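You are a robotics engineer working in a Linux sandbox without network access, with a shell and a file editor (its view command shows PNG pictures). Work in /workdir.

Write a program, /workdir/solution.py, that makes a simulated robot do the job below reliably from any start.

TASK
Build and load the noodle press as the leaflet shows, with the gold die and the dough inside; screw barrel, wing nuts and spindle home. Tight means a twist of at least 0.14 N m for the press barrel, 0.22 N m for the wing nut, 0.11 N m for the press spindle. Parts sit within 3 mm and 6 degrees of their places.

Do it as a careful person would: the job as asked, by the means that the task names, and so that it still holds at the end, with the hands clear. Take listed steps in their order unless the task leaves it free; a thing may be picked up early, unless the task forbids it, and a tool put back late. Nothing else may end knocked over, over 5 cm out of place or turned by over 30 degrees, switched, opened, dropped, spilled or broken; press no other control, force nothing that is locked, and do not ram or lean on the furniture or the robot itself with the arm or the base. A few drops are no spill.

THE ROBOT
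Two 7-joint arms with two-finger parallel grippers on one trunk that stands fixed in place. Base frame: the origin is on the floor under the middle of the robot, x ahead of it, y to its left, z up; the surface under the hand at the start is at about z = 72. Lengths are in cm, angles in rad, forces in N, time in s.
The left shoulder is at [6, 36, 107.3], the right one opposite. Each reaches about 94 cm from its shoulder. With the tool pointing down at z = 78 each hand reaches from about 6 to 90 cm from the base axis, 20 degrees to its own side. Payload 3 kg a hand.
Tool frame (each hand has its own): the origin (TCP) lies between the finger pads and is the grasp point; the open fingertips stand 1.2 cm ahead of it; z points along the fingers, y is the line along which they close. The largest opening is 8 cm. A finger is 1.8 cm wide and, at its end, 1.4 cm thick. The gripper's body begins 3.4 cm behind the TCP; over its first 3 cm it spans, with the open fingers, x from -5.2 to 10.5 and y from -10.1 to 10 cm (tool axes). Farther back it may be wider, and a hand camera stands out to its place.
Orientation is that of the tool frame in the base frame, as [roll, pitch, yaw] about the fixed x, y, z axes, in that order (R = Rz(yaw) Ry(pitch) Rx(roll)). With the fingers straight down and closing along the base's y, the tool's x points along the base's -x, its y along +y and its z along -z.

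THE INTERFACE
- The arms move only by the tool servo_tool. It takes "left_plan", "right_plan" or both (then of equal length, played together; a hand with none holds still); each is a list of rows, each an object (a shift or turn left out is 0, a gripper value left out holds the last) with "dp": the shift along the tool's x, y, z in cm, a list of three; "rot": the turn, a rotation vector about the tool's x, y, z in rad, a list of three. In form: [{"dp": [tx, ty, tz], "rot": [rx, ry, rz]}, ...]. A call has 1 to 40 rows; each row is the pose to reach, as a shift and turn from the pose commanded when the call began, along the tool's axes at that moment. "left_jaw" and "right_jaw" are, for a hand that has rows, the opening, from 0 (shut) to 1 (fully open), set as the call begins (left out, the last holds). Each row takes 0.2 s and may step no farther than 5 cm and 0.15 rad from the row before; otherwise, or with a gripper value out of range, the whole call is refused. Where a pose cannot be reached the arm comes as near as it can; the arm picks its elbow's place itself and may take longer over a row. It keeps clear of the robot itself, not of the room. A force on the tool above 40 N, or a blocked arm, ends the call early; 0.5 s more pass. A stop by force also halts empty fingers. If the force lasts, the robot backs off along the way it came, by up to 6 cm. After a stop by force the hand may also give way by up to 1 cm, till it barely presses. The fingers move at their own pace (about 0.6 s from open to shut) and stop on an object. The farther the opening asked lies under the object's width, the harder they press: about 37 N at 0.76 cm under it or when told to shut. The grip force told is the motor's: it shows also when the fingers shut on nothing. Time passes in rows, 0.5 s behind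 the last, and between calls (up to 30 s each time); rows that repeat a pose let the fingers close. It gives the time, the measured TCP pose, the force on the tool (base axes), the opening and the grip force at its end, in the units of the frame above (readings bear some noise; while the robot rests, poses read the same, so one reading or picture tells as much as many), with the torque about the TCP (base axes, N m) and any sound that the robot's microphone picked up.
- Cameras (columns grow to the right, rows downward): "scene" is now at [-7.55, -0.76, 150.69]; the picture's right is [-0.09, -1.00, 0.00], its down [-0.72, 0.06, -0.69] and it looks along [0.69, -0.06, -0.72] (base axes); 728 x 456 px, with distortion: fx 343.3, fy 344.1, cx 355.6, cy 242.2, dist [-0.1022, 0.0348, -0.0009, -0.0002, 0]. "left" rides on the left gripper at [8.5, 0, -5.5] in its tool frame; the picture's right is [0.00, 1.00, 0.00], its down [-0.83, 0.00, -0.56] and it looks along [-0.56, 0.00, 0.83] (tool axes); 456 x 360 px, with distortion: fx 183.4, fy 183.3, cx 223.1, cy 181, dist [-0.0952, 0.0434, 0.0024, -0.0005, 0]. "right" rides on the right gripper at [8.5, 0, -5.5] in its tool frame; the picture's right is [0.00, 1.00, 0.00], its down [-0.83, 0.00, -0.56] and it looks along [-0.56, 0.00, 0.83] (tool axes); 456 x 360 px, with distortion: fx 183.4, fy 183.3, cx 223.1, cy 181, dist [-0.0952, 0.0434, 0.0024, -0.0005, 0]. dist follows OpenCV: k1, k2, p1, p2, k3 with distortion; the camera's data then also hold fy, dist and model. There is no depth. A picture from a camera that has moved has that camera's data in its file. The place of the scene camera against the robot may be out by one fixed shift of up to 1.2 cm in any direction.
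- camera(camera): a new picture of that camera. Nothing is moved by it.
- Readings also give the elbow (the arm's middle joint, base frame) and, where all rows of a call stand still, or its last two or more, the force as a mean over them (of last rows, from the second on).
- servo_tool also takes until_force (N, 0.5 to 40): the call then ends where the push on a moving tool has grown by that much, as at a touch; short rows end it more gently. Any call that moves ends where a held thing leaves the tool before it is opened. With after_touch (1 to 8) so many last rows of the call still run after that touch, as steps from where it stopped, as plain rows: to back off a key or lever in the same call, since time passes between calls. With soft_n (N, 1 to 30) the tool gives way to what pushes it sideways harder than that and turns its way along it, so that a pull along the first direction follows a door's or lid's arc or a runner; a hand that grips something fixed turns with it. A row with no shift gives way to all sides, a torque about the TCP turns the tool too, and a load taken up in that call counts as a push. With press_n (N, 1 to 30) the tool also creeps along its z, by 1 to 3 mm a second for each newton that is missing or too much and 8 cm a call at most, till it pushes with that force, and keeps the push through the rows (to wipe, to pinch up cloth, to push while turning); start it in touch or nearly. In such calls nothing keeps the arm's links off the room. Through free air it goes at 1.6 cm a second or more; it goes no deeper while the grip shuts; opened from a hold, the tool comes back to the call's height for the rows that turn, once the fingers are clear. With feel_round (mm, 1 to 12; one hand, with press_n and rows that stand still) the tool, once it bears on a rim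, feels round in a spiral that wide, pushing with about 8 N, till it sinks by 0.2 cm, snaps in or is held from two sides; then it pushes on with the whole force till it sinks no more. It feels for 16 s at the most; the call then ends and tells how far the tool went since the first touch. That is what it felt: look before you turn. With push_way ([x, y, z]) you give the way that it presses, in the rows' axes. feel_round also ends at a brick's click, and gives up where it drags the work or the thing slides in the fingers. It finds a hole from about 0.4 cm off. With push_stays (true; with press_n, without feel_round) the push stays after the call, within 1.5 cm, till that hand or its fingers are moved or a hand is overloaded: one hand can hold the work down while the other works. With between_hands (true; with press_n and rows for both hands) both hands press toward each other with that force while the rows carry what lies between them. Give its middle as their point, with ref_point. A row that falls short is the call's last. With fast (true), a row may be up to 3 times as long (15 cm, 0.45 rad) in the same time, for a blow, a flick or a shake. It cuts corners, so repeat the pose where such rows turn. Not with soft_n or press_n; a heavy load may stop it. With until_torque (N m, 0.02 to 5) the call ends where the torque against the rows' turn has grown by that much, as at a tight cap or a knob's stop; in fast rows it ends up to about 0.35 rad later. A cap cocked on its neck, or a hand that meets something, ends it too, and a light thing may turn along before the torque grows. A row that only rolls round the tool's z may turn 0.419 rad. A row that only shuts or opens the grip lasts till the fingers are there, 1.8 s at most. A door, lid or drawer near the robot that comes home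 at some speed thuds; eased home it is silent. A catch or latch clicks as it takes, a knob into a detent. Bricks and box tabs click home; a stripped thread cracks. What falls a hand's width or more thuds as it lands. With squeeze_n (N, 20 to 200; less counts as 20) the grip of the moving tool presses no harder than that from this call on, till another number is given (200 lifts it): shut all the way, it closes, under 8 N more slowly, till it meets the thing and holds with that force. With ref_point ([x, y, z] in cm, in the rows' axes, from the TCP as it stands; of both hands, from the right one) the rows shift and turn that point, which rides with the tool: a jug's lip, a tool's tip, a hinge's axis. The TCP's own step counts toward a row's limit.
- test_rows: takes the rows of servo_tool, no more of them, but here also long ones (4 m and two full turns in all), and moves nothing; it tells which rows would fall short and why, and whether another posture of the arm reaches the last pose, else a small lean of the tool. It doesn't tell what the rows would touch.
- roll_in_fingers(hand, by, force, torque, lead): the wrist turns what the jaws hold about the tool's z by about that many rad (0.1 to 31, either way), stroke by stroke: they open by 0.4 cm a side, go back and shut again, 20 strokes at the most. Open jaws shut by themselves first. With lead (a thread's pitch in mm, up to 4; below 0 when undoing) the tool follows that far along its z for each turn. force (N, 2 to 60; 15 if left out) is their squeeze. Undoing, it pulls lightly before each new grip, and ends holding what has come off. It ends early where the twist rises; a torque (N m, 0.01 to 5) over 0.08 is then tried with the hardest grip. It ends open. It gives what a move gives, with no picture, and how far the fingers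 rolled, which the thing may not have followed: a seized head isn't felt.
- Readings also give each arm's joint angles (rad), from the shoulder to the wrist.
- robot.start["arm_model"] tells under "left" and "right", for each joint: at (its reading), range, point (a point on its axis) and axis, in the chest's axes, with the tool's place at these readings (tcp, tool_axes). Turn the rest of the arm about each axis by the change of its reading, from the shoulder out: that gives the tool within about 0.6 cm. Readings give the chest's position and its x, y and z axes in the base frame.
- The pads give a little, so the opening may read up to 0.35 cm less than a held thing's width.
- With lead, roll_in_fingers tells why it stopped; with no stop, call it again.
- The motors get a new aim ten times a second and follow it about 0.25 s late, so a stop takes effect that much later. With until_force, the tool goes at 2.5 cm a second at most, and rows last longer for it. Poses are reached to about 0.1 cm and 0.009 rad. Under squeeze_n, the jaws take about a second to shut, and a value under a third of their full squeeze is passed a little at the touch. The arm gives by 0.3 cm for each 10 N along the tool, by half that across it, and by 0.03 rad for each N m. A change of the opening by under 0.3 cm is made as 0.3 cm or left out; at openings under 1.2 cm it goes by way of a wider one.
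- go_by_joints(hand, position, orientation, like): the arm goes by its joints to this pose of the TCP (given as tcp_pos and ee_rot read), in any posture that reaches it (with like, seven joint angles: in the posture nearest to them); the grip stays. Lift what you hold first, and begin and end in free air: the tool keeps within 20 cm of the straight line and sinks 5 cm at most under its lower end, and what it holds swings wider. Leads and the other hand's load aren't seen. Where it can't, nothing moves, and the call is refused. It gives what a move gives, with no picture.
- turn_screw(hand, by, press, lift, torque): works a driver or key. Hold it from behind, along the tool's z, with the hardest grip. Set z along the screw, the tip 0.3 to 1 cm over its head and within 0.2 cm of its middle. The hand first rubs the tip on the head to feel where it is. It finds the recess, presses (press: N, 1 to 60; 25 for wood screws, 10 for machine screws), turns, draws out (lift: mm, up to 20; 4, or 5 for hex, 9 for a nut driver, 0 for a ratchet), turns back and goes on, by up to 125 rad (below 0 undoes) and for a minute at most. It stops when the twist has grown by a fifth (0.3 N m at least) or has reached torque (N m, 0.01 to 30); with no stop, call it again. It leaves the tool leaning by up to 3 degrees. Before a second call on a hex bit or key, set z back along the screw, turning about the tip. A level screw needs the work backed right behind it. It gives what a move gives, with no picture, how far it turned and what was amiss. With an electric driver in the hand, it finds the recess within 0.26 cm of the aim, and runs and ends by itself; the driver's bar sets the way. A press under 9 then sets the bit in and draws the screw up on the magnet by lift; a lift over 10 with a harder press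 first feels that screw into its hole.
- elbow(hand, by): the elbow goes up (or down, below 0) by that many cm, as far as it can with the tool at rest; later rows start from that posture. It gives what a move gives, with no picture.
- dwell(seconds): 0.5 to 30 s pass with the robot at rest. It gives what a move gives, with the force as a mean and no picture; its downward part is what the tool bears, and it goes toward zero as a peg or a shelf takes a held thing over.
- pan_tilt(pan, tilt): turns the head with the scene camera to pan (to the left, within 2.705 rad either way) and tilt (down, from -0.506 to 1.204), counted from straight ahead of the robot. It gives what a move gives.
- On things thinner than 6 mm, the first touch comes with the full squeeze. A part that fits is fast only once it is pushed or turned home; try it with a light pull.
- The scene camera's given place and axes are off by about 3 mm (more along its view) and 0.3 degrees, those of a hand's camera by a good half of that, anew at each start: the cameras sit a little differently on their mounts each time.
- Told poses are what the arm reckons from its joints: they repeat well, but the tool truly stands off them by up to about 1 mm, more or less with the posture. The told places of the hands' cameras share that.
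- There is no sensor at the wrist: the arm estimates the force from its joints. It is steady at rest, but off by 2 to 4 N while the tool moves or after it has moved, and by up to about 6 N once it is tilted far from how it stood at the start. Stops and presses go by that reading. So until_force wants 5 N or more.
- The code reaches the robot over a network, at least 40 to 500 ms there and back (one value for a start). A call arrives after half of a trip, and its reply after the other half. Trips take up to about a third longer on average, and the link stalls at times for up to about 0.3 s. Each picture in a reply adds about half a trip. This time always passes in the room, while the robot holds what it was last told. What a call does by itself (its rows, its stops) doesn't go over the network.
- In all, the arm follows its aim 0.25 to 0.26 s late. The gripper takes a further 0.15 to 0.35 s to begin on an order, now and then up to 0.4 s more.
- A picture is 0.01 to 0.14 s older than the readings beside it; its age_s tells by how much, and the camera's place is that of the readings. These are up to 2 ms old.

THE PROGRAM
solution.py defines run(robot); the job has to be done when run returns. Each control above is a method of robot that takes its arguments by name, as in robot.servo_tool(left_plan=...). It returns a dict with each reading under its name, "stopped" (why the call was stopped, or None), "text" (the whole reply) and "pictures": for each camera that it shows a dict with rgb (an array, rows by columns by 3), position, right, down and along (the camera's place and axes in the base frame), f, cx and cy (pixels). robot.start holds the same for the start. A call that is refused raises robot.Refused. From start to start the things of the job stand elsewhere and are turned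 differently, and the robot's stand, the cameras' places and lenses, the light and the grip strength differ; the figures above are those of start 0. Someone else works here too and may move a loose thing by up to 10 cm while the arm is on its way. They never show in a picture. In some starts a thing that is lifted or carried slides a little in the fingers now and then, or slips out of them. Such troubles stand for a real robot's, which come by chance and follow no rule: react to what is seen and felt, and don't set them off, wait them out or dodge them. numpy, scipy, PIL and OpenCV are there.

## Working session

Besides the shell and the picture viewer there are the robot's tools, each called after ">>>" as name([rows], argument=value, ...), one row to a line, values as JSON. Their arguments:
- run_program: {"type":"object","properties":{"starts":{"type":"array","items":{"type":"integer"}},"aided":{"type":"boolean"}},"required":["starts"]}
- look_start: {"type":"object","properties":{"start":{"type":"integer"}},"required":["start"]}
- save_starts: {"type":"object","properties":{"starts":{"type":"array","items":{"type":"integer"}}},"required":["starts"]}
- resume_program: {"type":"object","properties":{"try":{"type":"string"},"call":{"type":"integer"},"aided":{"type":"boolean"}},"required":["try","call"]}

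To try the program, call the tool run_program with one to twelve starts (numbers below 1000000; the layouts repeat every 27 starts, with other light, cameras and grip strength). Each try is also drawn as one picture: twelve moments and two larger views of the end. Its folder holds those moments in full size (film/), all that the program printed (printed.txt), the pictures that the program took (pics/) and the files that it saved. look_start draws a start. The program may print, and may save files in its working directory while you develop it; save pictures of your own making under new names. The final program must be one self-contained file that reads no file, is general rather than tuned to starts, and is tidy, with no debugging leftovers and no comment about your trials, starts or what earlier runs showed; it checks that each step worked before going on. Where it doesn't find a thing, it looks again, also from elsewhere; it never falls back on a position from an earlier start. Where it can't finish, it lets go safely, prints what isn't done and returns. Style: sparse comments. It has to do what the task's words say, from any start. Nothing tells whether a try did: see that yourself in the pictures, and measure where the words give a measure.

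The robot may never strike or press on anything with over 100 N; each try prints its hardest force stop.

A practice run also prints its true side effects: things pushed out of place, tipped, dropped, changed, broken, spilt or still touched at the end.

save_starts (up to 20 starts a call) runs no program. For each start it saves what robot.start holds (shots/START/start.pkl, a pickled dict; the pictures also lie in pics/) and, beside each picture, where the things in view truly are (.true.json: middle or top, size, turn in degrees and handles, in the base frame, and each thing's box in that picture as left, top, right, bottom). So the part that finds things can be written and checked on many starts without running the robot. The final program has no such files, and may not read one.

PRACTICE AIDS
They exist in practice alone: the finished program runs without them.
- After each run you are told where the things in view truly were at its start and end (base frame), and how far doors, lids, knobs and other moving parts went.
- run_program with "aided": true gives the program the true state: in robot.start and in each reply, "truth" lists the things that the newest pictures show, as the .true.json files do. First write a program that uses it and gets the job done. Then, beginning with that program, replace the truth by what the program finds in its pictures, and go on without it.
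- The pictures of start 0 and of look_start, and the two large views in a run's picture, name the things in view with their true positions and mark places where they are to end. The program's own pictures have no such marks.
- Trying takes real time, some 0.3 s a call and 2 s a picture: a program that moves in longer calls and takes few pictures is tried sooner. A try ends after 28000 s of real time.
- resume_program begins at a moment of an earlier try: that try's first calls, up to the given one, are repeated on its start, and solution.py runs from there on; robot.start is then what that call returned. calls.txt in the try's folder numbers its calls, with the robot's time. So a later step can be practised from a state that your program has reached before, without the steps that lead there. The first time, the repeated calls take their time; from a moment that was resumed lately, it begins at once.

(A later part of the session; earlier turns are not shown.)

```bash
cd /workdir; cat src/50_view.py src/55_find.py
```

```text
# ---------------------------------------------------------------- pictures

# log(R/G), log(G/B) and log brightness, and their spreads, once the board has been scaled to BOARD_RGB
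BOARD_RGB = np.array([140, 160, 80])
TINTS = {
    'green': (-0.13, 0.62, 4.8, 0.03, 0.05, 0.35), 'wood': (0.21, 0.67, 4.85, 0.035, 0.055, 0.35),
    'pale': (0.08, 0.43, 5.15, 0.04, 0.06, 0.22), 'steel': (0.04, 0.47, 4.7, 0.09, 0.15, 0.5),
    'black': (0.05, 0.3, 3.5, 0.1, 0.18, 0.35), 'red': (1.0, 0.45, 4.4, 0.33, 0.13, 0.4),
    'gold': (0.3, 1.2, 4.5, 0.11, 0.27, 0.45), 'blue': (-0.32, -0.06, 4.05, 0.17, 0.13, 0.35),
    'yellow': (0.16, 0.79, 5.0, 0.04, 0.06, 0.22), 'orange': (0.6, 1.25, 4.3, 0.09, 0.3, 0.3),
    'teal': (-0.58, 0.42, 4.6, 0.16, 0.06, 0.25)}
METAL = ('steel', 'pale', 'black')
LOOKS = {'board': ('green',), 'stand': ('pale',), 'bridge': ('red',), 'yoke': ('teal',), 'cup': ('blue',),
         'piston': ('orange',), 'die': ('gold',), 'spindle': ('black',), 'ribbon die': ('pale',), 'barrel': METAL,
         'dough': ('yellow',), 'nut': METAL, 'leaflet': METAL}
TONES = np.array([[0.33, 1, 0], [0.33, -1, 0.8], [0.33, 0, -0.8]], np.float32)
FAINT_EDGE = 3.5
PALM_SLOPE = 0.68
# share: the part of the outline that the pictures bear out; sight: how much outline they show
Fit = namedtuple('Fit', 'thing share sight')


def lookup(image, uv):
    flat = uv.astype(np.float32).reshape(len(uv), -1, 2)
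    return cv2.remap(image, flat, None, cv2.INTER_LINEAR).reshape(*uv.shape[:-1], -1)


class Lens:
    """What has been learnt about a hand's camera: how it sits off its told place, and its colour gains."""

    def __init__(self):
        self.offset, self.gain, self.calibrated = np.zeros(3), np.ones(3), False


class View:
    def __init__(self, picture, tool_pose, opening, lens):
        self.picture, self.tool, self.lens = picture, tool_pose, lens
        self.axes = np.array([picture['right'], picture['down'], picture['along']], float)
        self.size = np.array([picture['rgb'].shape[1], int(picture['cy'] + PALM_SLOPE * picture['fy'])])
        self.fingers = [Thing('finger', tool_pose @ spin(a) @ pose([0, opening / 2, 0])) for a in (0, np.pi)]

    @property
    def eye(self):
        return self.picture['position'] + self.tool[:3, :3] @ self.lens.offset

    def smoothed(self, sigma):
        return cv2.GaussianBlur((self.picture['rgb'] * self.lens.gain).astype(np.float32), (0, 0), sigma)

    @cached_property
    def slopes(self):
        tones = self.smoothed(0.7) @ TONES
        return [cv2.Sobel(tones, cv2.CV_32F, dx, 1 - dx, scale=1 / 8) for dx in (1, 0)]

    @cached_property
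    def grain(self):
        """The edges' direction as a doubled angle, weighted by how plain they are."""
        gx, gy = self.slopes
        xx, yy, xy = dot(gx, gx), dot(gy, gy), dot(gx, gy)
        return cv2.GaussianBlur(np.dstack([xx - yy, 2 * xy]) / (xx + yy + FAINT_EDGE ** 2)[..., None], (0, 0), 0.8)

    @cached_property
    def tints(self):
        r, g, b = np.moveaxis(np.log(self.smoothed(0.7) + 12), -1, 0)
        features = np.dstack([r - g, g - b, (r + g + b) / 3])
        odds = {name: (1 + dot(*[(features - np.float32(t[:3])) / np.float32(t[3:])] * 2) / 8) ** -5.5 / np.float32(np.prod(t[3:]))
                for name, t in TINTS.items()}
        total = sum(odds.values()) + 1e-3
        return {name: (odd / total).astype(np.float16) for name, odd in odds.items()}

    def likeness(self, kind):
        return sum(self.tints[name].astype(np.float32) for name in LOOKS[kind])

    def project(self, points):
        local = (points - self.eye) @ self.axes.T
        depth = np.maximum(local[..., 2], 0.5)
        x, y = np.clip(local[..., 0] / depth, -3, 3), np.clip(local[..., 1] / depth, -3, 3)
        r2 = np.minimum(x * x + y * y, 4)
        k1, k2, p1, p2, k3 = self.picture['dist']
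        radial = 1 + r2 * (k1 + r2 * (k2 + r2 * k3))
        u = (x * radial + 2 * p1 * x * y + p2 * (r2 + 2 * x * x)) * self.picture['f'] + self.picture['cx']
        v = (y * radial + 2 * p2 * x * y + p1 * (r2 + 2 * y * y)) * self.picture['fy'] + self.picture['cy']
        return np.stack([u, v], -1)

    def sees(self, points, things):
        uv = self.project(points)
        seen = ((uv > 4) & (uv < self.size - 5)).all(1) & ((points - self.eye) @ self.axes[2] > 2)
        rays = unit(points - self.eye)
        for thing in things:
            near = np.flatnonzero(seen & (norm(across(thing.p - self.eye, rays)) < thing.shape.radius + 0.2))
            if len(near) and thing.kind != 'board':
                local = carry(inv(thing.T), np.vstack([self.eye, points[near]]))
                for solid in thing.shape.solids:
                    seen[near] &= ~solid.hides(local[1:], local[0], 0.1)
        return seen

    def outline(self, thing):
        """Indexes of the thing's edge points that would show as edges."""
        shape, eye = thing.shape, carry(inv(thing.T), self.eye[None])[0]
        rays = eye - shape.points
        front1, front2 = dot(shape.faces1, rays) > 0, dot(shape.faces2, rays) > 0
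        index = np.flatnonzero((front1 != front2) | shape.sharp & front1)
        for solid in shape.solids:
            index = index[~solid.hides(shape.points[index], eye, -0.03)]
        return index

    def edges(self, thing, index):
        """The pixels of edge points, the edges' normals there and how much each counts."""
        points = carry(thing.T, thing.shape.points[index])
        uv = self.project(points)
        along = (self.project(points + 0.02 * thing.shape.tangents[index] @ thing.T[:3, :3].T) - uv) / 0.02
        return points, uv, unit(along[:, ::-1] * [-1, 1]), np.minimum(norm(along) * thing.shape.lengths[index] / 4, 1.5)

    def crossings(self, uv, normals, reach):
        """Offsets and strengths of the picture's edges along each normal."""
        steps = np.arange(-reach, reach + 1.0)
        gx, gy = (lookup(slope, uv[:, None] + steps[:, None] * normals[:, None]) for slope in self.slopes)
        nx, ny = normals.T[..., None, None]
        rise, skew = norm(gx * nx + gy * ny), norm(gy * nx - gx * ny)
        before, here, after = rise[:, :-2], rise[:, 1:-1], rise[:, 2:]
        peak = (here > before) & (here >= after)
        offsets = steps[1:-1] + 0.5 * (before - after) / np.minimum(before - 2 * here + after, -1e-6) * peak
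        return offsets, peak * here ** 2 / (here ** 2 + 4 * skew[:, 1:-1] ** 2 + FAINT_EDGE ** 2)

    def uncovered(self, things):
        """A mask of the pixels that the known things and the gripper leave unexplained."""
        mask = np.ones(self.picture['rgb'].shape[:2], np.uint8)
        mask[self.size[1]:] = 0
        for thing in [*things, *self.fingers]:
            for solid in thing.shape.solids if thing.kind != 'board' else ():
                corners = carry(thing.T, solid.corners)
                corners = np.vstack([corners, (corners + np.roll(corners, 1, 0)) / 2])
                corners = corners[(corners - self.eye) @ self.axes[2] > 1]
                if len(corners) > 2:
                    cv2.fillConvexPoly(mask, cv2.convexHull(self.project(corners).round().astype(np.int32)), 0)
        return cv2.erode(mask, np.ones((3, 3), np.uint8)).astype(np.float32)


def moved(T, step):
    return pose(T[:3, 3] + step[..., :3], turn(step[..., 3:]) @ T[:3, :3])


def fit(thing, views, world, slack, spreads=(0.3, 0.15, 0.06, 0.0), basis=np.eye(3), bare=False):
    """Draws the thing's edges onto those of the pictures. slack: how far it may be off, along and about the basis."""
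    frame = np.kron(np.eye(2), basis) * slack
    start, total, share, sight = thing.T, np.zeros(6), 0.0, 0.0
    for spread in spreads:
        thing = Thing(thing.kind, moved(start, frame @ total))
        nudged = moved(start, (total + 1e-3 * np.eye(6)) @ frame.T)
        sets = []
        for view in views:
            index = view.outline(thing)
            index = index[view.sees(carry(thing.T, thing.shape.points[index]), [] if bare else [*world, *view.fingers])]
            if len(index) > 3:
                points, uv, normals, weights = view.edges(thing, index)
                rates = dot(view.project(carry(nudged, thing.shape.points[index])) - uv, normals).T / 1e-3
                sigma = 0.8 + spread * view.picture['f'] / norm(points - view.eye).mean()
                sets.append((rates, weights, sigma, *view.crossings(uv, normals, int(2.5 * sigma) + 2)))
        step = np.zeros(6)
        for _ in range(5):
            normal, pull, borne, sight = np.eye(6), -total, 0.0, 0.0
            for rates, weights, sigma, offsets, strengths in sets:
                odds = strengths * np.exp(-0.5 * ((offsets - (rates @ step)[:, None]) / sigma) ** 2)
                trust = weights / (odds.sum(1) + 0.25) / (2 * sigma ** 2)
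                normal += rates.T @ (rates * (trust * odds.sum(1))[:, None])
                pull = pull + rates.T @ (trust * dot(odds, offsets))
                borne, sight = borne + weights @ odds.max(1), sight + weights.sum()
            step, share = np.linalg.solve(normal, pull), borne / max(sight, 1e-6)
        total = total + step
    return Fit(Thing(thing.kind, moved(start, frame @ total)), share, sight)


# ---------------------------------------------------------------- finding things

GRID = np.stack(np.meshgrid(np.arange(55, 110, 0.5), np.arange(-64, 38, 0.5), [0], indexing='ij'), -1)[:, :, 0]
# the ways a thing can rest: the vertical in its own axes, the height of its middle and the odds against that way
RESTS = {
    'board': [(Z, 0.6, 0)], 'stand': [(Z, 0, 0)], 'ribbon die': [(Z, 0.5, 0)], 'die': [(Z, 0.5, 0)],
    'bridge': [(Z, 0.8, 0), (-Z, 0.8, 0.2)], 'yoke': [(Z, 0.6, 0), (Y, 1.5, 0.2)],
    'cup': [(Z, 1.8, 0), (-Z, 1.8, 0.15), ((0, 1, 0.07), 2.65, 0.15)],
    'barrel': [(Z, 2.9, 0), (-Z, 2.9, 0.15), ((0, 1, -0.13), 2.4, 0.15)],
    'dough': [(Z, 1.6, 0), (Y, 1.43, 0.15)],
    'piston': [(Z, 1.5, 0), (-Z, 1.5, 0.15), ((0, 1, -0.35), 1.35, 0.15)],
    'nut': [((0.34, 0.94, 0), 0.82, 0), ((-0.34, 0.94, 0), 0.82, 0), (Z, 1.05, 0.1), (-Z, 1.05, 0.15)],
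    'spindle': [(Y, 1.93, 0), (-Z, 3.15, 0.15)],
}


def calibrate(views):
    """Sets a camera's colour gains by the green board, and its place by the finger pads."""
    lens = views[0].lens
    r, g, b = pixels = np.vstack([v.picture['rgb'].reshape(-1, 3)[::5] for v in views]).T.astype(float)
    green = (g > r) & (g < 1.3 * r) & (g > 1.4 * b)
    if green.sum() < 500:
        raise Trouble('the green board is not in sight')
    lens.gain = BOARD_RGB / np.median(pixels[:, green], 1)
    pads = [fit(Thing('pads', v.tool), [v], [], [0.3] * 3 + [0] * 3, bare=True).thing for v in views]
    lens.offset = lens.offset - np.median([(inv(v.tool) @ p.T)[:3, 3] for v, p in zip(views, pads)], 0)
    lens.calibrated = True


def clue_maps(kind, views, known):
    return [np.dstack([v.grain, v.likeness(kind) - 0.35, np.ones_like(v.grain[..., 0])]) * v.uncovered(known)[..., None]
            for v in views]


def match(thing, shifts, views, maps):
    """For each shift of the thing, how well its edges and colour agree with the pictures."""
    shape, score, sight = thing.shape, np.zeros(len(shifts)), np.zeros(len(shifts))
    core = carry(thing.T, shape.core)
    for view, clues in zip(views, maps):
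        if view.sees(core, []).any():
            index = view.outline(thing)
            index = index[::1 + len(index) // (50 if len(shifts) > 1 else 500)]
            points, _, normals, weights = view.edges(thing, index)
            nx, ny = normals.T
            seen = lookup(clues, view.project(np.vstack([points, core]) + shifts[:, None]))
            rim, inside = seen[:, :len(points)], seen[:, len(points):]
            weights = weights / weights.sum()
            score += dot(rim[..., :2], np.c_[nx * nx - ny * ny, 2 * nx * ny]) @ weights
            score += 0.6 * inside[..., 2].mean(1)
            sight += rim[..., 3] @ weights
    return score / (sight + min(0.7, 0.2 * len(views)))


def top_view(views, maps, height):
    """How much each place of the grid looks like the kind, seen on a plane at this height above the table."""
    seen = sum(lookup(clues, v.project(GRID + (TABLE + height) * Z)) for v, clues in zip(views, maps))
    return (seen[..., 2] + 0.35 * seen[..., 3]) / (seen[..., 3] + 0.2 * min(len(views), 5))


def find_leaflet(views, known):
    """Finds the leaflet by the line along which its foot stands on the table."""
    heat, best, best_score = top_view(views, clue_maps('leaflet', views, known), 0), [], 120
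    around = np.moveaxis(np.mgrid[-46:47, -46:47, :1], 0, -1)[:, :, 0] / 2
    for yaw in np.radians(np.arange(-130, -49, 2)):
        along, back, _ = np.moveaxis(around @ turn(yaw * Z), -1, 0)
        scores = cv2.filter2D(heat, -1, (abs(along) < 21) * np.sign(back) * (abs(back) < 2.5), borderType=cv2.BORDER_CONSTANT)
        if scores.max() > best_score:
            foot = GRID[np.unravel_index(scores.argmax(), scores.shape)] + TABLE * Z
            best, best_score = [Thing('leaflet', pose(foot, turn(yaw * Z)))], scores.max()
    return best


def spots(kind, views, maps, near, within):
    """Places on the table where the pictures suggest this kind of thing."""
    heat = top_view(views, maps, 0.8 + RESTS[kind][0][1]) ** 2 * (GRID[..., 0] < 97)
    heat = cv2.GaussianBlur(heat, (0, 0), 0.6 * SHAPES[kind].radius, borderType=cv2.BORDER_CONSTANT)
    if near is not None:
        heat *= norm((GRID - near)[..., :2]) < within
    found, peak = [], heat.max()
    while len(found) < (6 if LOOKS[kind] is METAL else 3) and heat.max() > max(0.2 * peak, 0.003):
        found.append(GRID[np.unravel_index(heat.argmax(), heat.shape)])
        heat[norm(GRID - found[-1]) < max(3, 0.4 * SHAPES[kind].radius)] = 0
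    return found


def nearest_rest(thing):
    rests = [(unit(np.array(up, float)), height, against) for up, height, against in RESTS[thing.kind]]
    if thing.kind in ROUND:
        rests = [(np.r_[norm(up[:2]) * unit(thing.up[:2]), up[2]], height, against) for up, height, against in rests]
    return max(rests, key=lambda rest: rest[0] @ thing.up)


def footing(thing, world):
    """How far the thing floats above the floor, and the way in which the floor rises under it."""
    points = carry(thing.T, thing.shape.points)
    floor = floor_height(points, world)
    rise = across((floor - floor.mean()) @ (points - thing.p), Z)
    return (points[:, 2] - floor).min(), unit(rise) * (np.ptp(floor) > 0.1)


def laid_flat(thing, world):
    up, height, _ = nearest_rest(thing)
    z = thing.p[2] if thing.kind in BARS else floor_height(thing.p[None], world)[0] + height
    return Thing(thing.kind, pose([*thing.p[:2], z], turn(swing(thing.T[:3, :3] @ up, Z)) @ thing.T[:3, :3]))


def polish(starts, views, known, maps):
    """The best fit of a loose thing from these starts, lying flat or leaning, and its score."""
    kind, tried = starts[0].kind, []
    tilt = min(0.15, 0.7 / starts[0].shape.radius)

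    def attempt(start, flat):
        slack = [0.4, 0.4, 0.4 * (kind in BARS), 0, 0, 0.15] if flat else [0.4, 0.4, 0.2, 0.1, 0.1, 0.15]
        thing = fit(laid_flat(start, known) if flat else start, views, known, slack).thing
        gap, rise = footing(thing, known)
        against = nearest_rest(thing)[2] + (0 if flat else 0.02 if rise.any() or kind in BARS else 0.08)
        against += 0.25 * max(-0.15 - gap, (gap - 0.2) * (kind not in BARS), 0)
        tried.append((match(thing, np.zeros((1, 3)), views, maps)[0] - against, thing))

    def best():
        return max(tried, key=lambda t: t[0])[::-1]

    for start in starts:
        attempt(start, True)
    for start in {id(t): t for t in (best()[0], *starts[:3])}.values() if kind not in FIXED else ():
        attempt(start, False)
        rise = footing(start, known)[1]
        for angle in (0.15, 0.3, 0.5) if rise.any() and kind not in BARS else ():
            leaning = Thing(kind, moved(laid_flat(start, known).T, np.r_[0, 0, 0, np.cross(rise, Z) * angle]))
            attempt(Thing(kind, shifted(leaning.T, -footing(leaning, known)[0] * Z)), False)
    for i, step in enumerate(np.random.default_rng(0).normal(size=(8 * (kind not in FIXED), 6))):
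        attempt(Thing(kind, moved(best()[0].T, step * [0.3, 0.3, 0.1, tilt, tilt, tilt])), i % 2 == 0)
    return best()


def find(kind, views, known, near=None, within=3.0):
    """The likeliest thing of this kind that the known things do not account for, and its score."""
    maps, radius, trials = clue_maps(kind, views, known), SHAPES[kind].radius, []
    steps = np.linspace(-1, 1, 9) * (0.9 + 0.25 * radius)
    shifts = np.array(list(itertools.product(steps, steps, (0, 0.7, 1.3) if kind in BARS else (0,))))
    blurs = [0.35 * (steps[1] - steps[0]) * v.picture['f'] / (v.eye[2] - TABLE) for v in views]
    soft = [cv2.GaussianBlur(m, (0, 0), b) * np.float32([np.hypot(1, b / 2)] * 2 + [1, 1]) for m, b in zip(maps, blurs)]
    for spot in spots(kind, views, maps, near, within):
        for up, height, against in RESTS[kind]:
            on_end = abs(up[2]) == 1
            count = 1 if on_end and kind in (*ROUND, 'ribbon die') else 48 if radius > 6 else 20
            start = pose(R=turn(swing(unit(np.array(up, float)), Z)))
            for yaw in -np.arange(max(count // 2, 1) if on_end else count) * 2 * np.pi / count:
                thing = Thing(kind, shifted(spin(yaw) @ start, spot + (floor_height(spot[None], known)[0] + height) * Z))
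                scores = match(thing, shifts, views, soft)
                trials.append((scores.max() - against, Thing(kind, shifted(thing.T, shifts[scores.argmax()]))))
    starts = [thing for _, thing in sorted(trials, key=lambda t: -t[0])[:5]]
    if radius > 6:
        starts = [fit(t, views, known, [2, 2, 0.3, 0.03, 0.03, 0.2], (0.08 * radius, 0.04 * radius)).thing for t in starts[:3]]
    return polish(starts, views, known, maps) if starts else (None, 0)


def furnishings(board):
    """The board with what is fixed on it."""
    if board.T[1, 0] > 0:
        board = Thing('board', board.T @ spin(np.pi))
    return [board, Thing('rails', board.T @ pose([-21.5, 5, 0])), Thing('block', board.T @ pose([26, 9.5, 0]))]
```

```bash
cd /workdir; cat src/60_hand.py src/70_cell.py
```

```text
# ---------------------------------------------------------------- moving one hand

def bearing(hand, T, roll):
    """A tool pose as place, lean and yaw, with the yaw counted so that the last joint stays in its range."""
    lean = swing(-Z, T[:3, 2])
    expected = np.arctan2(T[1, 3] + 36 * SIDES[hand], T[0, 3] - 6) - SIDES[hand] * roll
    yaw = expected + wrap(heading(turn(-lean) @ T[:3, :3] @ DOWN) - expected)
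    return np.r_[T[:3, 3], lean, yaw]


def leg(a, b, step, angle=0.135):
    d = b - a
    if norm(d[:6]) < 1e-9:
        angle *= 2.9
    count = int(np.ceil(max(norm(d[:3]) / step, (norm(d[3:]) + 0.15 * min(norm(d[3:6]), abs(d[6]))) / angle) - 1e-9))
    rows = a + np.outer(np.arange(1, count + 1) / max(count, 1), d)
    return tool(rows[:, :3], rows[:, 6], rows[:, 3:6]) if count else np.zeros((0, 4, 4))


def routes(a, b):
    """Ways from a to b: up, across and down, the lowest first, and then the same drawn back toward the robot."""
    low = max(min(a[2], b[2]), 82) if norm((a - b)[:2]) > 6 else max(a[2], b[2])
    for drawn_back in (False, True):
        for height in [low] + [h for h in (80, 84, 88, 92, 95, 98, 101, 105) if h > low + 1]:
            start, end = np.r_[a[:2], max(a[2], height), a[3:]], np.r_[b[:2], max(b[2], height), b[3:]]
            between = [np.r_[min(60, a[0], b[0]), (start + end)[1:3] / 2, 0, 0, 0, (a[6] + b[6]) / 2]] * drawn_back
            in_passing = norm(end[:3] - start[:3]) / 4.6 * 0.11 + 0.15
            extra = (b[6] - a[6]) - np.clip(b[6] - a[6], -in_passing, in_passing)
            if abs(extra) > 0.3 and not drawn_back:
                yield [a, start, start + np.eye(7)[6] * extra, end, b]
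                yield [a, start, end - np.eye(7)[6] * extra, end, b]
            yield [a, start, *between, end, b]


class Hand:
    def __init__(self, cell, name):
        self.cell, self.name, self.lens = cell, name, Lens()
        self.load = self.grasp = None
        self.parked = False

    def reading(self, key):
        return self.cell.reply[f'{self.name}_{key}']

    @property
    def T(self):
        return pose(self.reading('tcp_pos'), Rotation.from_euler('xyz', self.reading('ee_rot')).as_matrix())

    @property
    def p(self):
        return self.T[:3, 3]

    @property
    def opening(self):
        return self.reading('opening')

    @property
    def roll(self):
        return self.reading('joint angles')[6]

    @property
    def yaw(self):
        return bearing(self.name, self.T, self.roll)[6]

    @property
    def twist(self):
        """The torque against a clockwise turn."""
        return self.reading('ft_torque')[2]

    @property
    def held(self):
        return Thing(self.load.kind, self.T @ self.load.T)

    def look(self):
        picture = self.cell.robot.camera(camera=self.name)['pictures'][self.name]
        return View(picture, self.T, self.opening, self.lens)

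    def feels_load(self):
        return self.opening > self.grasp.hold.width - 0.75 and (self.load.kind == 'dough' or self.reading('grasp_force') > 1)

    def check_hold(self):
        if self.load and not self.feels_load():
            raise Trouble(f'the {self.load.kind} slipped in the fingers')

    def send(self, shifts, turns, jaw=None, **options):
        """Plays rows given in the tool's axes. Returns why the call stopped, if it did."""
        options[f'{self.name}_plan'] = [{'dp': list(map(float, d)), 'rot': list(map(float, w))} for d, w in zip(shifts, turns)]
        if jaw is not None:
            options[f'{self.name}_jaw'] = float(np.clip(jaw / 8, 0, 1))
        self.parked = False
        self.cell.reply = self.cell.robot.servo_tool(**options)
        return self.cell.reply['stopped']

    def play(self, poses, jaw=None, **options):
        """Goes through poses of the base frame."""
        while len(poses):
            rows = inv(self.T) @ poses[:40]
            turns = rotvec(rows)
            count = next((i for i in range(1, len(rows)) if norm(turns[i]) > 2.95), len(rows))
            stopped = self.send(rows[:count, :3, 3], turns[:count], jaw, **options)
            if stopped:
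                return stopped
            poses, jaw = poses[count:], None
            if len(poses):
                poses = np.concatenate([self.between(poses[0], 4.6)[:-1], poses])
        return None

    def between(self, goal, step, angle=0.135):
        start = self.T
        d, w = goal[:3, 3] - start[:3, 3], rotvec(goal @ inv(start))
        rolls_only = norm(d) < 0.3 and norm(across(w, start[:3, 2])) < 0.02 and norm(w) > 0.3
        count = int(np.ceil(max(norm(d) / step, norm(w) / (0.145 if rolls_only else angle), 1)))
        share = np.arange(1, count + 1)[:, None] / count
        return pose(start[:3, 3] + share * d, turn(share * w) @ start[:3, :3])

    def line(self, goal, step=3.0, jaw=None, **options):
        return self.play(self.between(goal, step), jaw, **options)

    def settle(self, goal, within=0.06):
        """Goes to a near pose and takes out what the joints' friction leaves."""
        for _ in range(3):
            if norm((self.p - goal[:3, 3])[:2]) < within and abs(self.p[2] - goal[2, 3]) < 0.15 \
                    and norm(rotvec(goal @ inv(self.T))) < within / 10:
                break
            self.line(goal, 1.5)

    def touch_down(self, goal, force=6.0, step=0.3):
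        """Sinks toward the pose; true if something was met on the way."""
        drag = np.clip(-self.reading('contact_force')[2], 0, 6)
        return 'force' in (self.line(goal, step, until_force=float(force + drag)) or '')

    def feel_round(self, width):
        """Feels for a hole under the load; true if the load sank or is held from two sides."""
        still = np.zeros((3, 3))
        return 'sank' in (self.send(still, still, press_n=6, feel_round=width, push_way=list(map(float, -self.T[2, :3]))) or '')

    def rise(self, height, jaw=None):
        self.line(shifted(self.T, height * Z), 2.5, jaw)

    def set_jaw(self, opening, **options):
        self.send(np.zeros((2, 3)), np.zeros((2, 3)), opening, **options)

    def gaps(self, poses, world):
        spare, balls = bulk(self.name, poses)
        extra = paired(FINGER, self.opening)
        if self.load:
            hull = carry(self.load.T, self.load.shape.hull)
            extra = np.vstack([extra, np.c_[hull, np.full(len(hull), 0.3)]])
        gap = room(balls, world)
        return spare, gap, np.minimum(gap, room(placed(poses, extra), world))

    def route(self, goal, world):
        a, b = bearing(self.name, self.T, self.roll), bearing(self.name, goal, posture(self.name, goal)[1])
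        ends = self.gaps(np.array([self.T, goal]), world)
        best, best_margin = None, -np.inf
        for way in routes(a, b):
            parts = [leg(p, q, 1.4, 0.09) for p, q in zip(way, way[1:])]
            poses = np.concatenate([goal[None], *parts])
            spare, bulk_gap, gap = self.gaps(poses, world)
            crossing = slice(1 + len(parts[0]), len(poses) - len(parts[-1]))
            short_hop = norm(a[:3] - b[:3]) < 8 and norm((a - b)[:2]) < 2 and norm((a - b)[3:]) < 0.2
            wanted = min(1.3, ends[2].min() - 0.3) if short_hop else 1.3
            margin = min(gap[crossing].min(initial=9) - wanted, bulk_gap.min() - min(0.5, ends[1].min() - 0.3),
                         (spare.min() - min(0, ends[0].min())) / 2 + 0.5)
            if margin > best_margin:
                best, best_margin = way, margin
            if margin >= 0:
                break
        if best_margin < -1.0:
            raise Trouble('no free way for the hand')
        steps = [2.5] + [4.6] * (len(best) - 3) + [3.0]
        return np.concatenate([*(leg(p, q, s) for p, q, s in zip(best, best[1:], steps)), goal[None]][:-1] or [goal[None]])

    def go(self, goal, jaw=None):
        """Travels to the pose around everything that is known."""
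        self.cell.make_way(self)
        for _ in range(3):
            stopped = self.play(self.route(goal, self.cell.obstacles()), jaw)
            self.check_hold()
            if stopped and 'left the tool' not in stopped:
                raise Trouble(f'the arm was stopped: {stopped}')
            if norm(self.p - goal[:3, 3]) < 1 and norm(rotvec(goal @ inv(self.T))) < 0.06:
                return
        raise Trouble('the arm did not get there')

    def park(self):
        side = SIDES[self.name]
        yaw = np.clip(side * self.yaw, -2.0, 2.9) * side
        self.play(self.route(tool([38, -47 * side, 101], yaw), self.cell.obstacles()))
        self.parked = True


# ---------------------------------------------------------------- keeping track of the work place

KIT = ('bridge', 'yoke', 'cup', 'piston', 'die', 'spindle', 'ribbon die', 'barrel', 'dough', 'nut', 'nut')
LEAST_SCORE = {**dict.fromkeys(('board', 'stand', *KIT), 0.5), 'die': 0.45, 'dough': 0.3, 'spindle': 0.3, 'ribbon die': 0.55}
CAMERA, CAMERA_SLOPE = np.array([8.5, 0, -5.5]), 0.594
LOOKOUTS = {'left': [(59, 20, 0.33), (69, 22, 0.42), (67, 7, 0.42), (59, 2, 0.33)],
            'right': [(59, -19, 0.33), (68, -17, 0.42), (69, -40, 0.42), (59, -42, 0.33)]}


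def aimed(eye, yaw, slope):
    """The tool pose that puts the camera at eye, looking along yaw at this slope from the vertical."""
    R = turn(np.multiply.outer(yaw, Z)) @ turn(np.multiply.outer(CAMERA_SLOPE - slope, Y)) @ DOWN
    return pose(eye - R @ CAMERA, R)


def best_fit(thing, steps, views, world, slack, basis=np.eye(3)):
    """The best of the fits that start from where the thing is expected, and from these steps away."""
    starts = [Thing(thing.kind, moved(thing.T, np.kron(np.eye(2), basis) @ step)) for step in np.vstack([np.zeros(6), *steps])]
    fits = [fit(start, views, world, slack, basis=basis) for start in starts]
    return max(fits, key=lambda f: f.share + 0.03 * (f is fits[0]))


def rating(thing, views, known):
    return match(thing, np.zeros((1, 3)), views, clue_maps(thing.kind, views, known))[0]


class Cell:
    def __init__(self, robot):
        self.robot, self.reply = robot, robot.start
        self.hands = {name: Hand(self, name) for name in SIDES}
        self.fixed, self.built, self.loose, self.mirages = [], [], [], []
        self.stand = self.home = None

    def obstacles(self, *without):
        return [t for t in (*self.fixed, self.stand, *self.built, *self.loose) if t and t not in without]

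    def make_way(self, hand):
        for other in self.hands.values():
            if other is not hand and not other.parked:
                other.park()

    def known(self, kind):
        return next(t for t in self.obstacles() if t.kind == kind)

    def missing(self):
        kinds = list(KIT)
        for thing in self.built + self.loose:
            kinds.remove(thing.kind)
        return kinds

    def overview(self):
        views = []
        for hand in sorted(self.hands.values(), key=lambda h: (h.parked, h.name)):
            taken = []
            for x, y, slope in LOOKOUTS[hand.name]:
                hand.go(aimed(np.array([x, y, 105]), 0, slope), 8)
                taken.append(hand.look())
            if not hand.lens.calibrated:
                calibrate(taken)
            views += taken
        return views

    def survey(self):
        """Looks over the whole table and brings the list of things up to date."""
        views = self.overview()
        if not self.stand:
            self.find_furnishings(views)
        for part in list(self.loose):
            thing, score = self.locate(part, views, 2.5)
            note('again', part.kind, score, thing)
            if score < LEAST_SCORE[part.kind]:
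                self.loose.remove(part)
            elif norm(thing.p - part.p) > 0.5:
                part.T = thing.T
        for kind in self.missing():
            thing, score = find(kind, views, self.obstacles() + [t for t in self.mirages if t.kind == kind])
            note('survey', kind, score, thing)
            if score >= LEAST_SCORE[kind]:
                self.loose.append(thing)
        for kind in self.missing():
            self.search_closely(kind, views)

    def find_furnishings(self, views):
        board, score = find('board', views, [])
        if score < LEAST_SCORE['board']:
            raise Trouble('the board was not found')
        fixed = furnishings(board)
        stand, score = find('stand', views, fixed)
        if score < LEAST_SCORE['stand']:
            raise Trouble('the stand was not found')
        self.fixed, self.stand, self.home = fixed + find_leaflet(views, [*fixed, stand]), stand, stand.p.copy()

    def search_closely(self, kind, views):
        for spot in spots(kind, views, clue_maps(kind, views, self.obstacles()), None, 0):
            if self.search_near(kind, spot, 3):
                return

    def search_near(self, kind, spot, within):
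        spot = np.r_[spot[:2], floor_height(spot[None], self.obstacles())[0] + 1.5]
        views = self.look_at(spot, 2)
        thing, score = find(kind, views, self.obstacles(), spot, within) if views else (None, 0)
        note('closely', kind, score, thing)
        if score >= LEAST_SCORE[kind]:
            self.loose.append(thing)
        return score >= LEAST_SCORE[kind]

    def look_for(self, hand, part):
        """Finds a part that has got away: straight under where it was, near by, or anywhere."""
        views, known = [hand.look()], self.obstacles()
        drops = np.arange(0, footing(part, known)[0] + 0.5, 0.25)
        scores = match(part, -np.outer(drops, Z), views, clue_maps(part.kind, views, [])) if len(drops) else np.zeros(0)
        candidates = [find(part.kind, views, known, part.p, 4)]
        for drop in drops[np.argsort(-scores)[:2]]:
            thing = fit(Thing(part.kind, shifted(part.T, -drop * Z)), views, known, [0.3, 0.3, 0.3, 0.05, 0.05, 0.1]).thing
            if clearance(np.r_[thing.p, 1.0][None], [t for t in known if t.kind != 'board']) < 2 + 3 * (part.kind in BARS):
                candidates.append((thing, rating(thing, views, []) - 0.1))
        thing, score = max(candidates, key=lambda c: c[1])
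        note('lost', part.kind, score, thing, [c[1] for c in candidates])
        if score >= LEAST_SCORE[part.kind]:
            self.loose.append(thing)
        elif not self.search_near(part.kind, part.p, 12):
            self.survey()

    def look_at(self, point, count=1, hands=SIDES):
        """Views of a point from near by, each from another side."""
        yaw, slope, far = (a.ravel() for a in np.meshgrid(np.arange(24) * np.pi / 12, (0.2, 0.4, 0.6, 0.8), (15, 19, 24)))
        eyes = point - far[:, None] * (np.sin(slope)[:, None] * level(yaw) - np.cos(slope)[:, None] * Z)
        T, cost, views = aimed(eyes, yaw, slope), 0.6 * far + 5 * np.abs(slope - 0.5), []
        for thing in self.obstacles():
            local = carry(inv(thing.T), np.vstack([point, eyes]))
            cost += 10 * np.any([solid.hides(local[1:], local[0], 0.8) for solid in thing.shape.solids], 0)
        for _ in range(count):
            costs = {hand: cost + 3 * strain(hand.name, T, 8.0, self.obstacles()) + 4 * hand.parked
                     + np.abs(posture(hand.name, T)[1] - hand.roll) for hand in map(self.hands.get, hands)}
            hand = min(costs, key=lambda h: costs[h].min())
            best = costs[hand].argmin()
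            if np.isfinite(costs[hand][best]):
                hand.go(T[best], 8)
                views.append(hand.look())
                cost += 2 * (7 - norm(eyes - eyes[best])).clip(0)
        return views

    def locate(self, part, views, within):
        known = self.obstacles(part)
        if part.p[2] < 78 and not (part.kind == 'spindle' and part.up[2] > 0.9):
            return find(part.kind, views, known, part.p, within + 3 * (part.kind in BARS))
        thing = best_fit(part, np.outer([-0.35, 0.35], np.eye(6)[5]), views, known, [0.3, 0.3, 0.3, 0.03, 0.03, 0.2]).thing
        return thing, rating(thing, views, [])

    def inspect(self, part, grasp):
        """Looks at the part from above the grasp and corrects its pose. False if it is not where it was."""
        hand, least, views = self.hands[grasp.hand], LEAST_SCORE[part.kind], []
        for rise, opening in ((11, 8), (5, grasp.opening)):
            hand.go(shifted(grasp.T, rise * Z), opening)
            views.append(hand.look())
            thing, score = self.locate(part, views[-1:], 2.5)
            note('look', part.kind, score, thing)
            if score < least:
                thing, score = self.locate(part, views[-1:], 12)
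                note('wide', part.kind, score, thing)
            if score >= least and norm(thing.p - part.p) > 1.5:
                part.T = thing.T
                return False
        thing, score = self.locate(part, views, 2.5)
        note('both', part.kind, score, thing)
        if score < least:
            self.loose.remove(part)
            self.mirages.append(part)
            if not self.search_near(part.kind, part.p, 12):
                self.survey()
            return False
        part.T = thing.T
        return True

    def follow_stand(self, views, world, slack=0.25):
        """Corrects the pose of the stand, and with it that of the parts on it."""
        result = fit(self.stand, views, [t for t in world if t is not self.stand], [slack, slack, 0.06, 0, 0, slack / 10],
                     (1.2 * slack, 0.6 * slack, 0.15, 0.06, 0.0))
        note('stand', 'stand', result.share, result.thing, result.sight)
        motion = shifted(result.thing.T, (self.stand.p - result.thing.p) * Z) @ inv(self.stand.T)
        for thing in (self.stand, *self.built):
            thing.T = motion @ thing.T
        return result.share

    def follow_load(self, hand, view):
        """Corrects how the part sits in the fingers, and tells how well it is seen there."""
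        slides = [sign * step for sign in (-1, 1) for step in np.diag([0.6, 0, 0.6, 0, 0.15, 0])[[0, 2, 4]]]
        result = best_fit(hand.held, slides, [view], [], [0.25, 0.04, 0.1, 0.005, 0.03, 0.05], hand.T[:3, :3])
        note('held', hand.load.kind, result.share, result.thing, result.sight, (inv(hand.T) @ result.thing.T - hand.load.T)[:3, 3], rating(result.thing, [view], []))
        hand.load.T = inv(hand.T) @ result.thing.T
        return rating(result.thing, [view], [])
```

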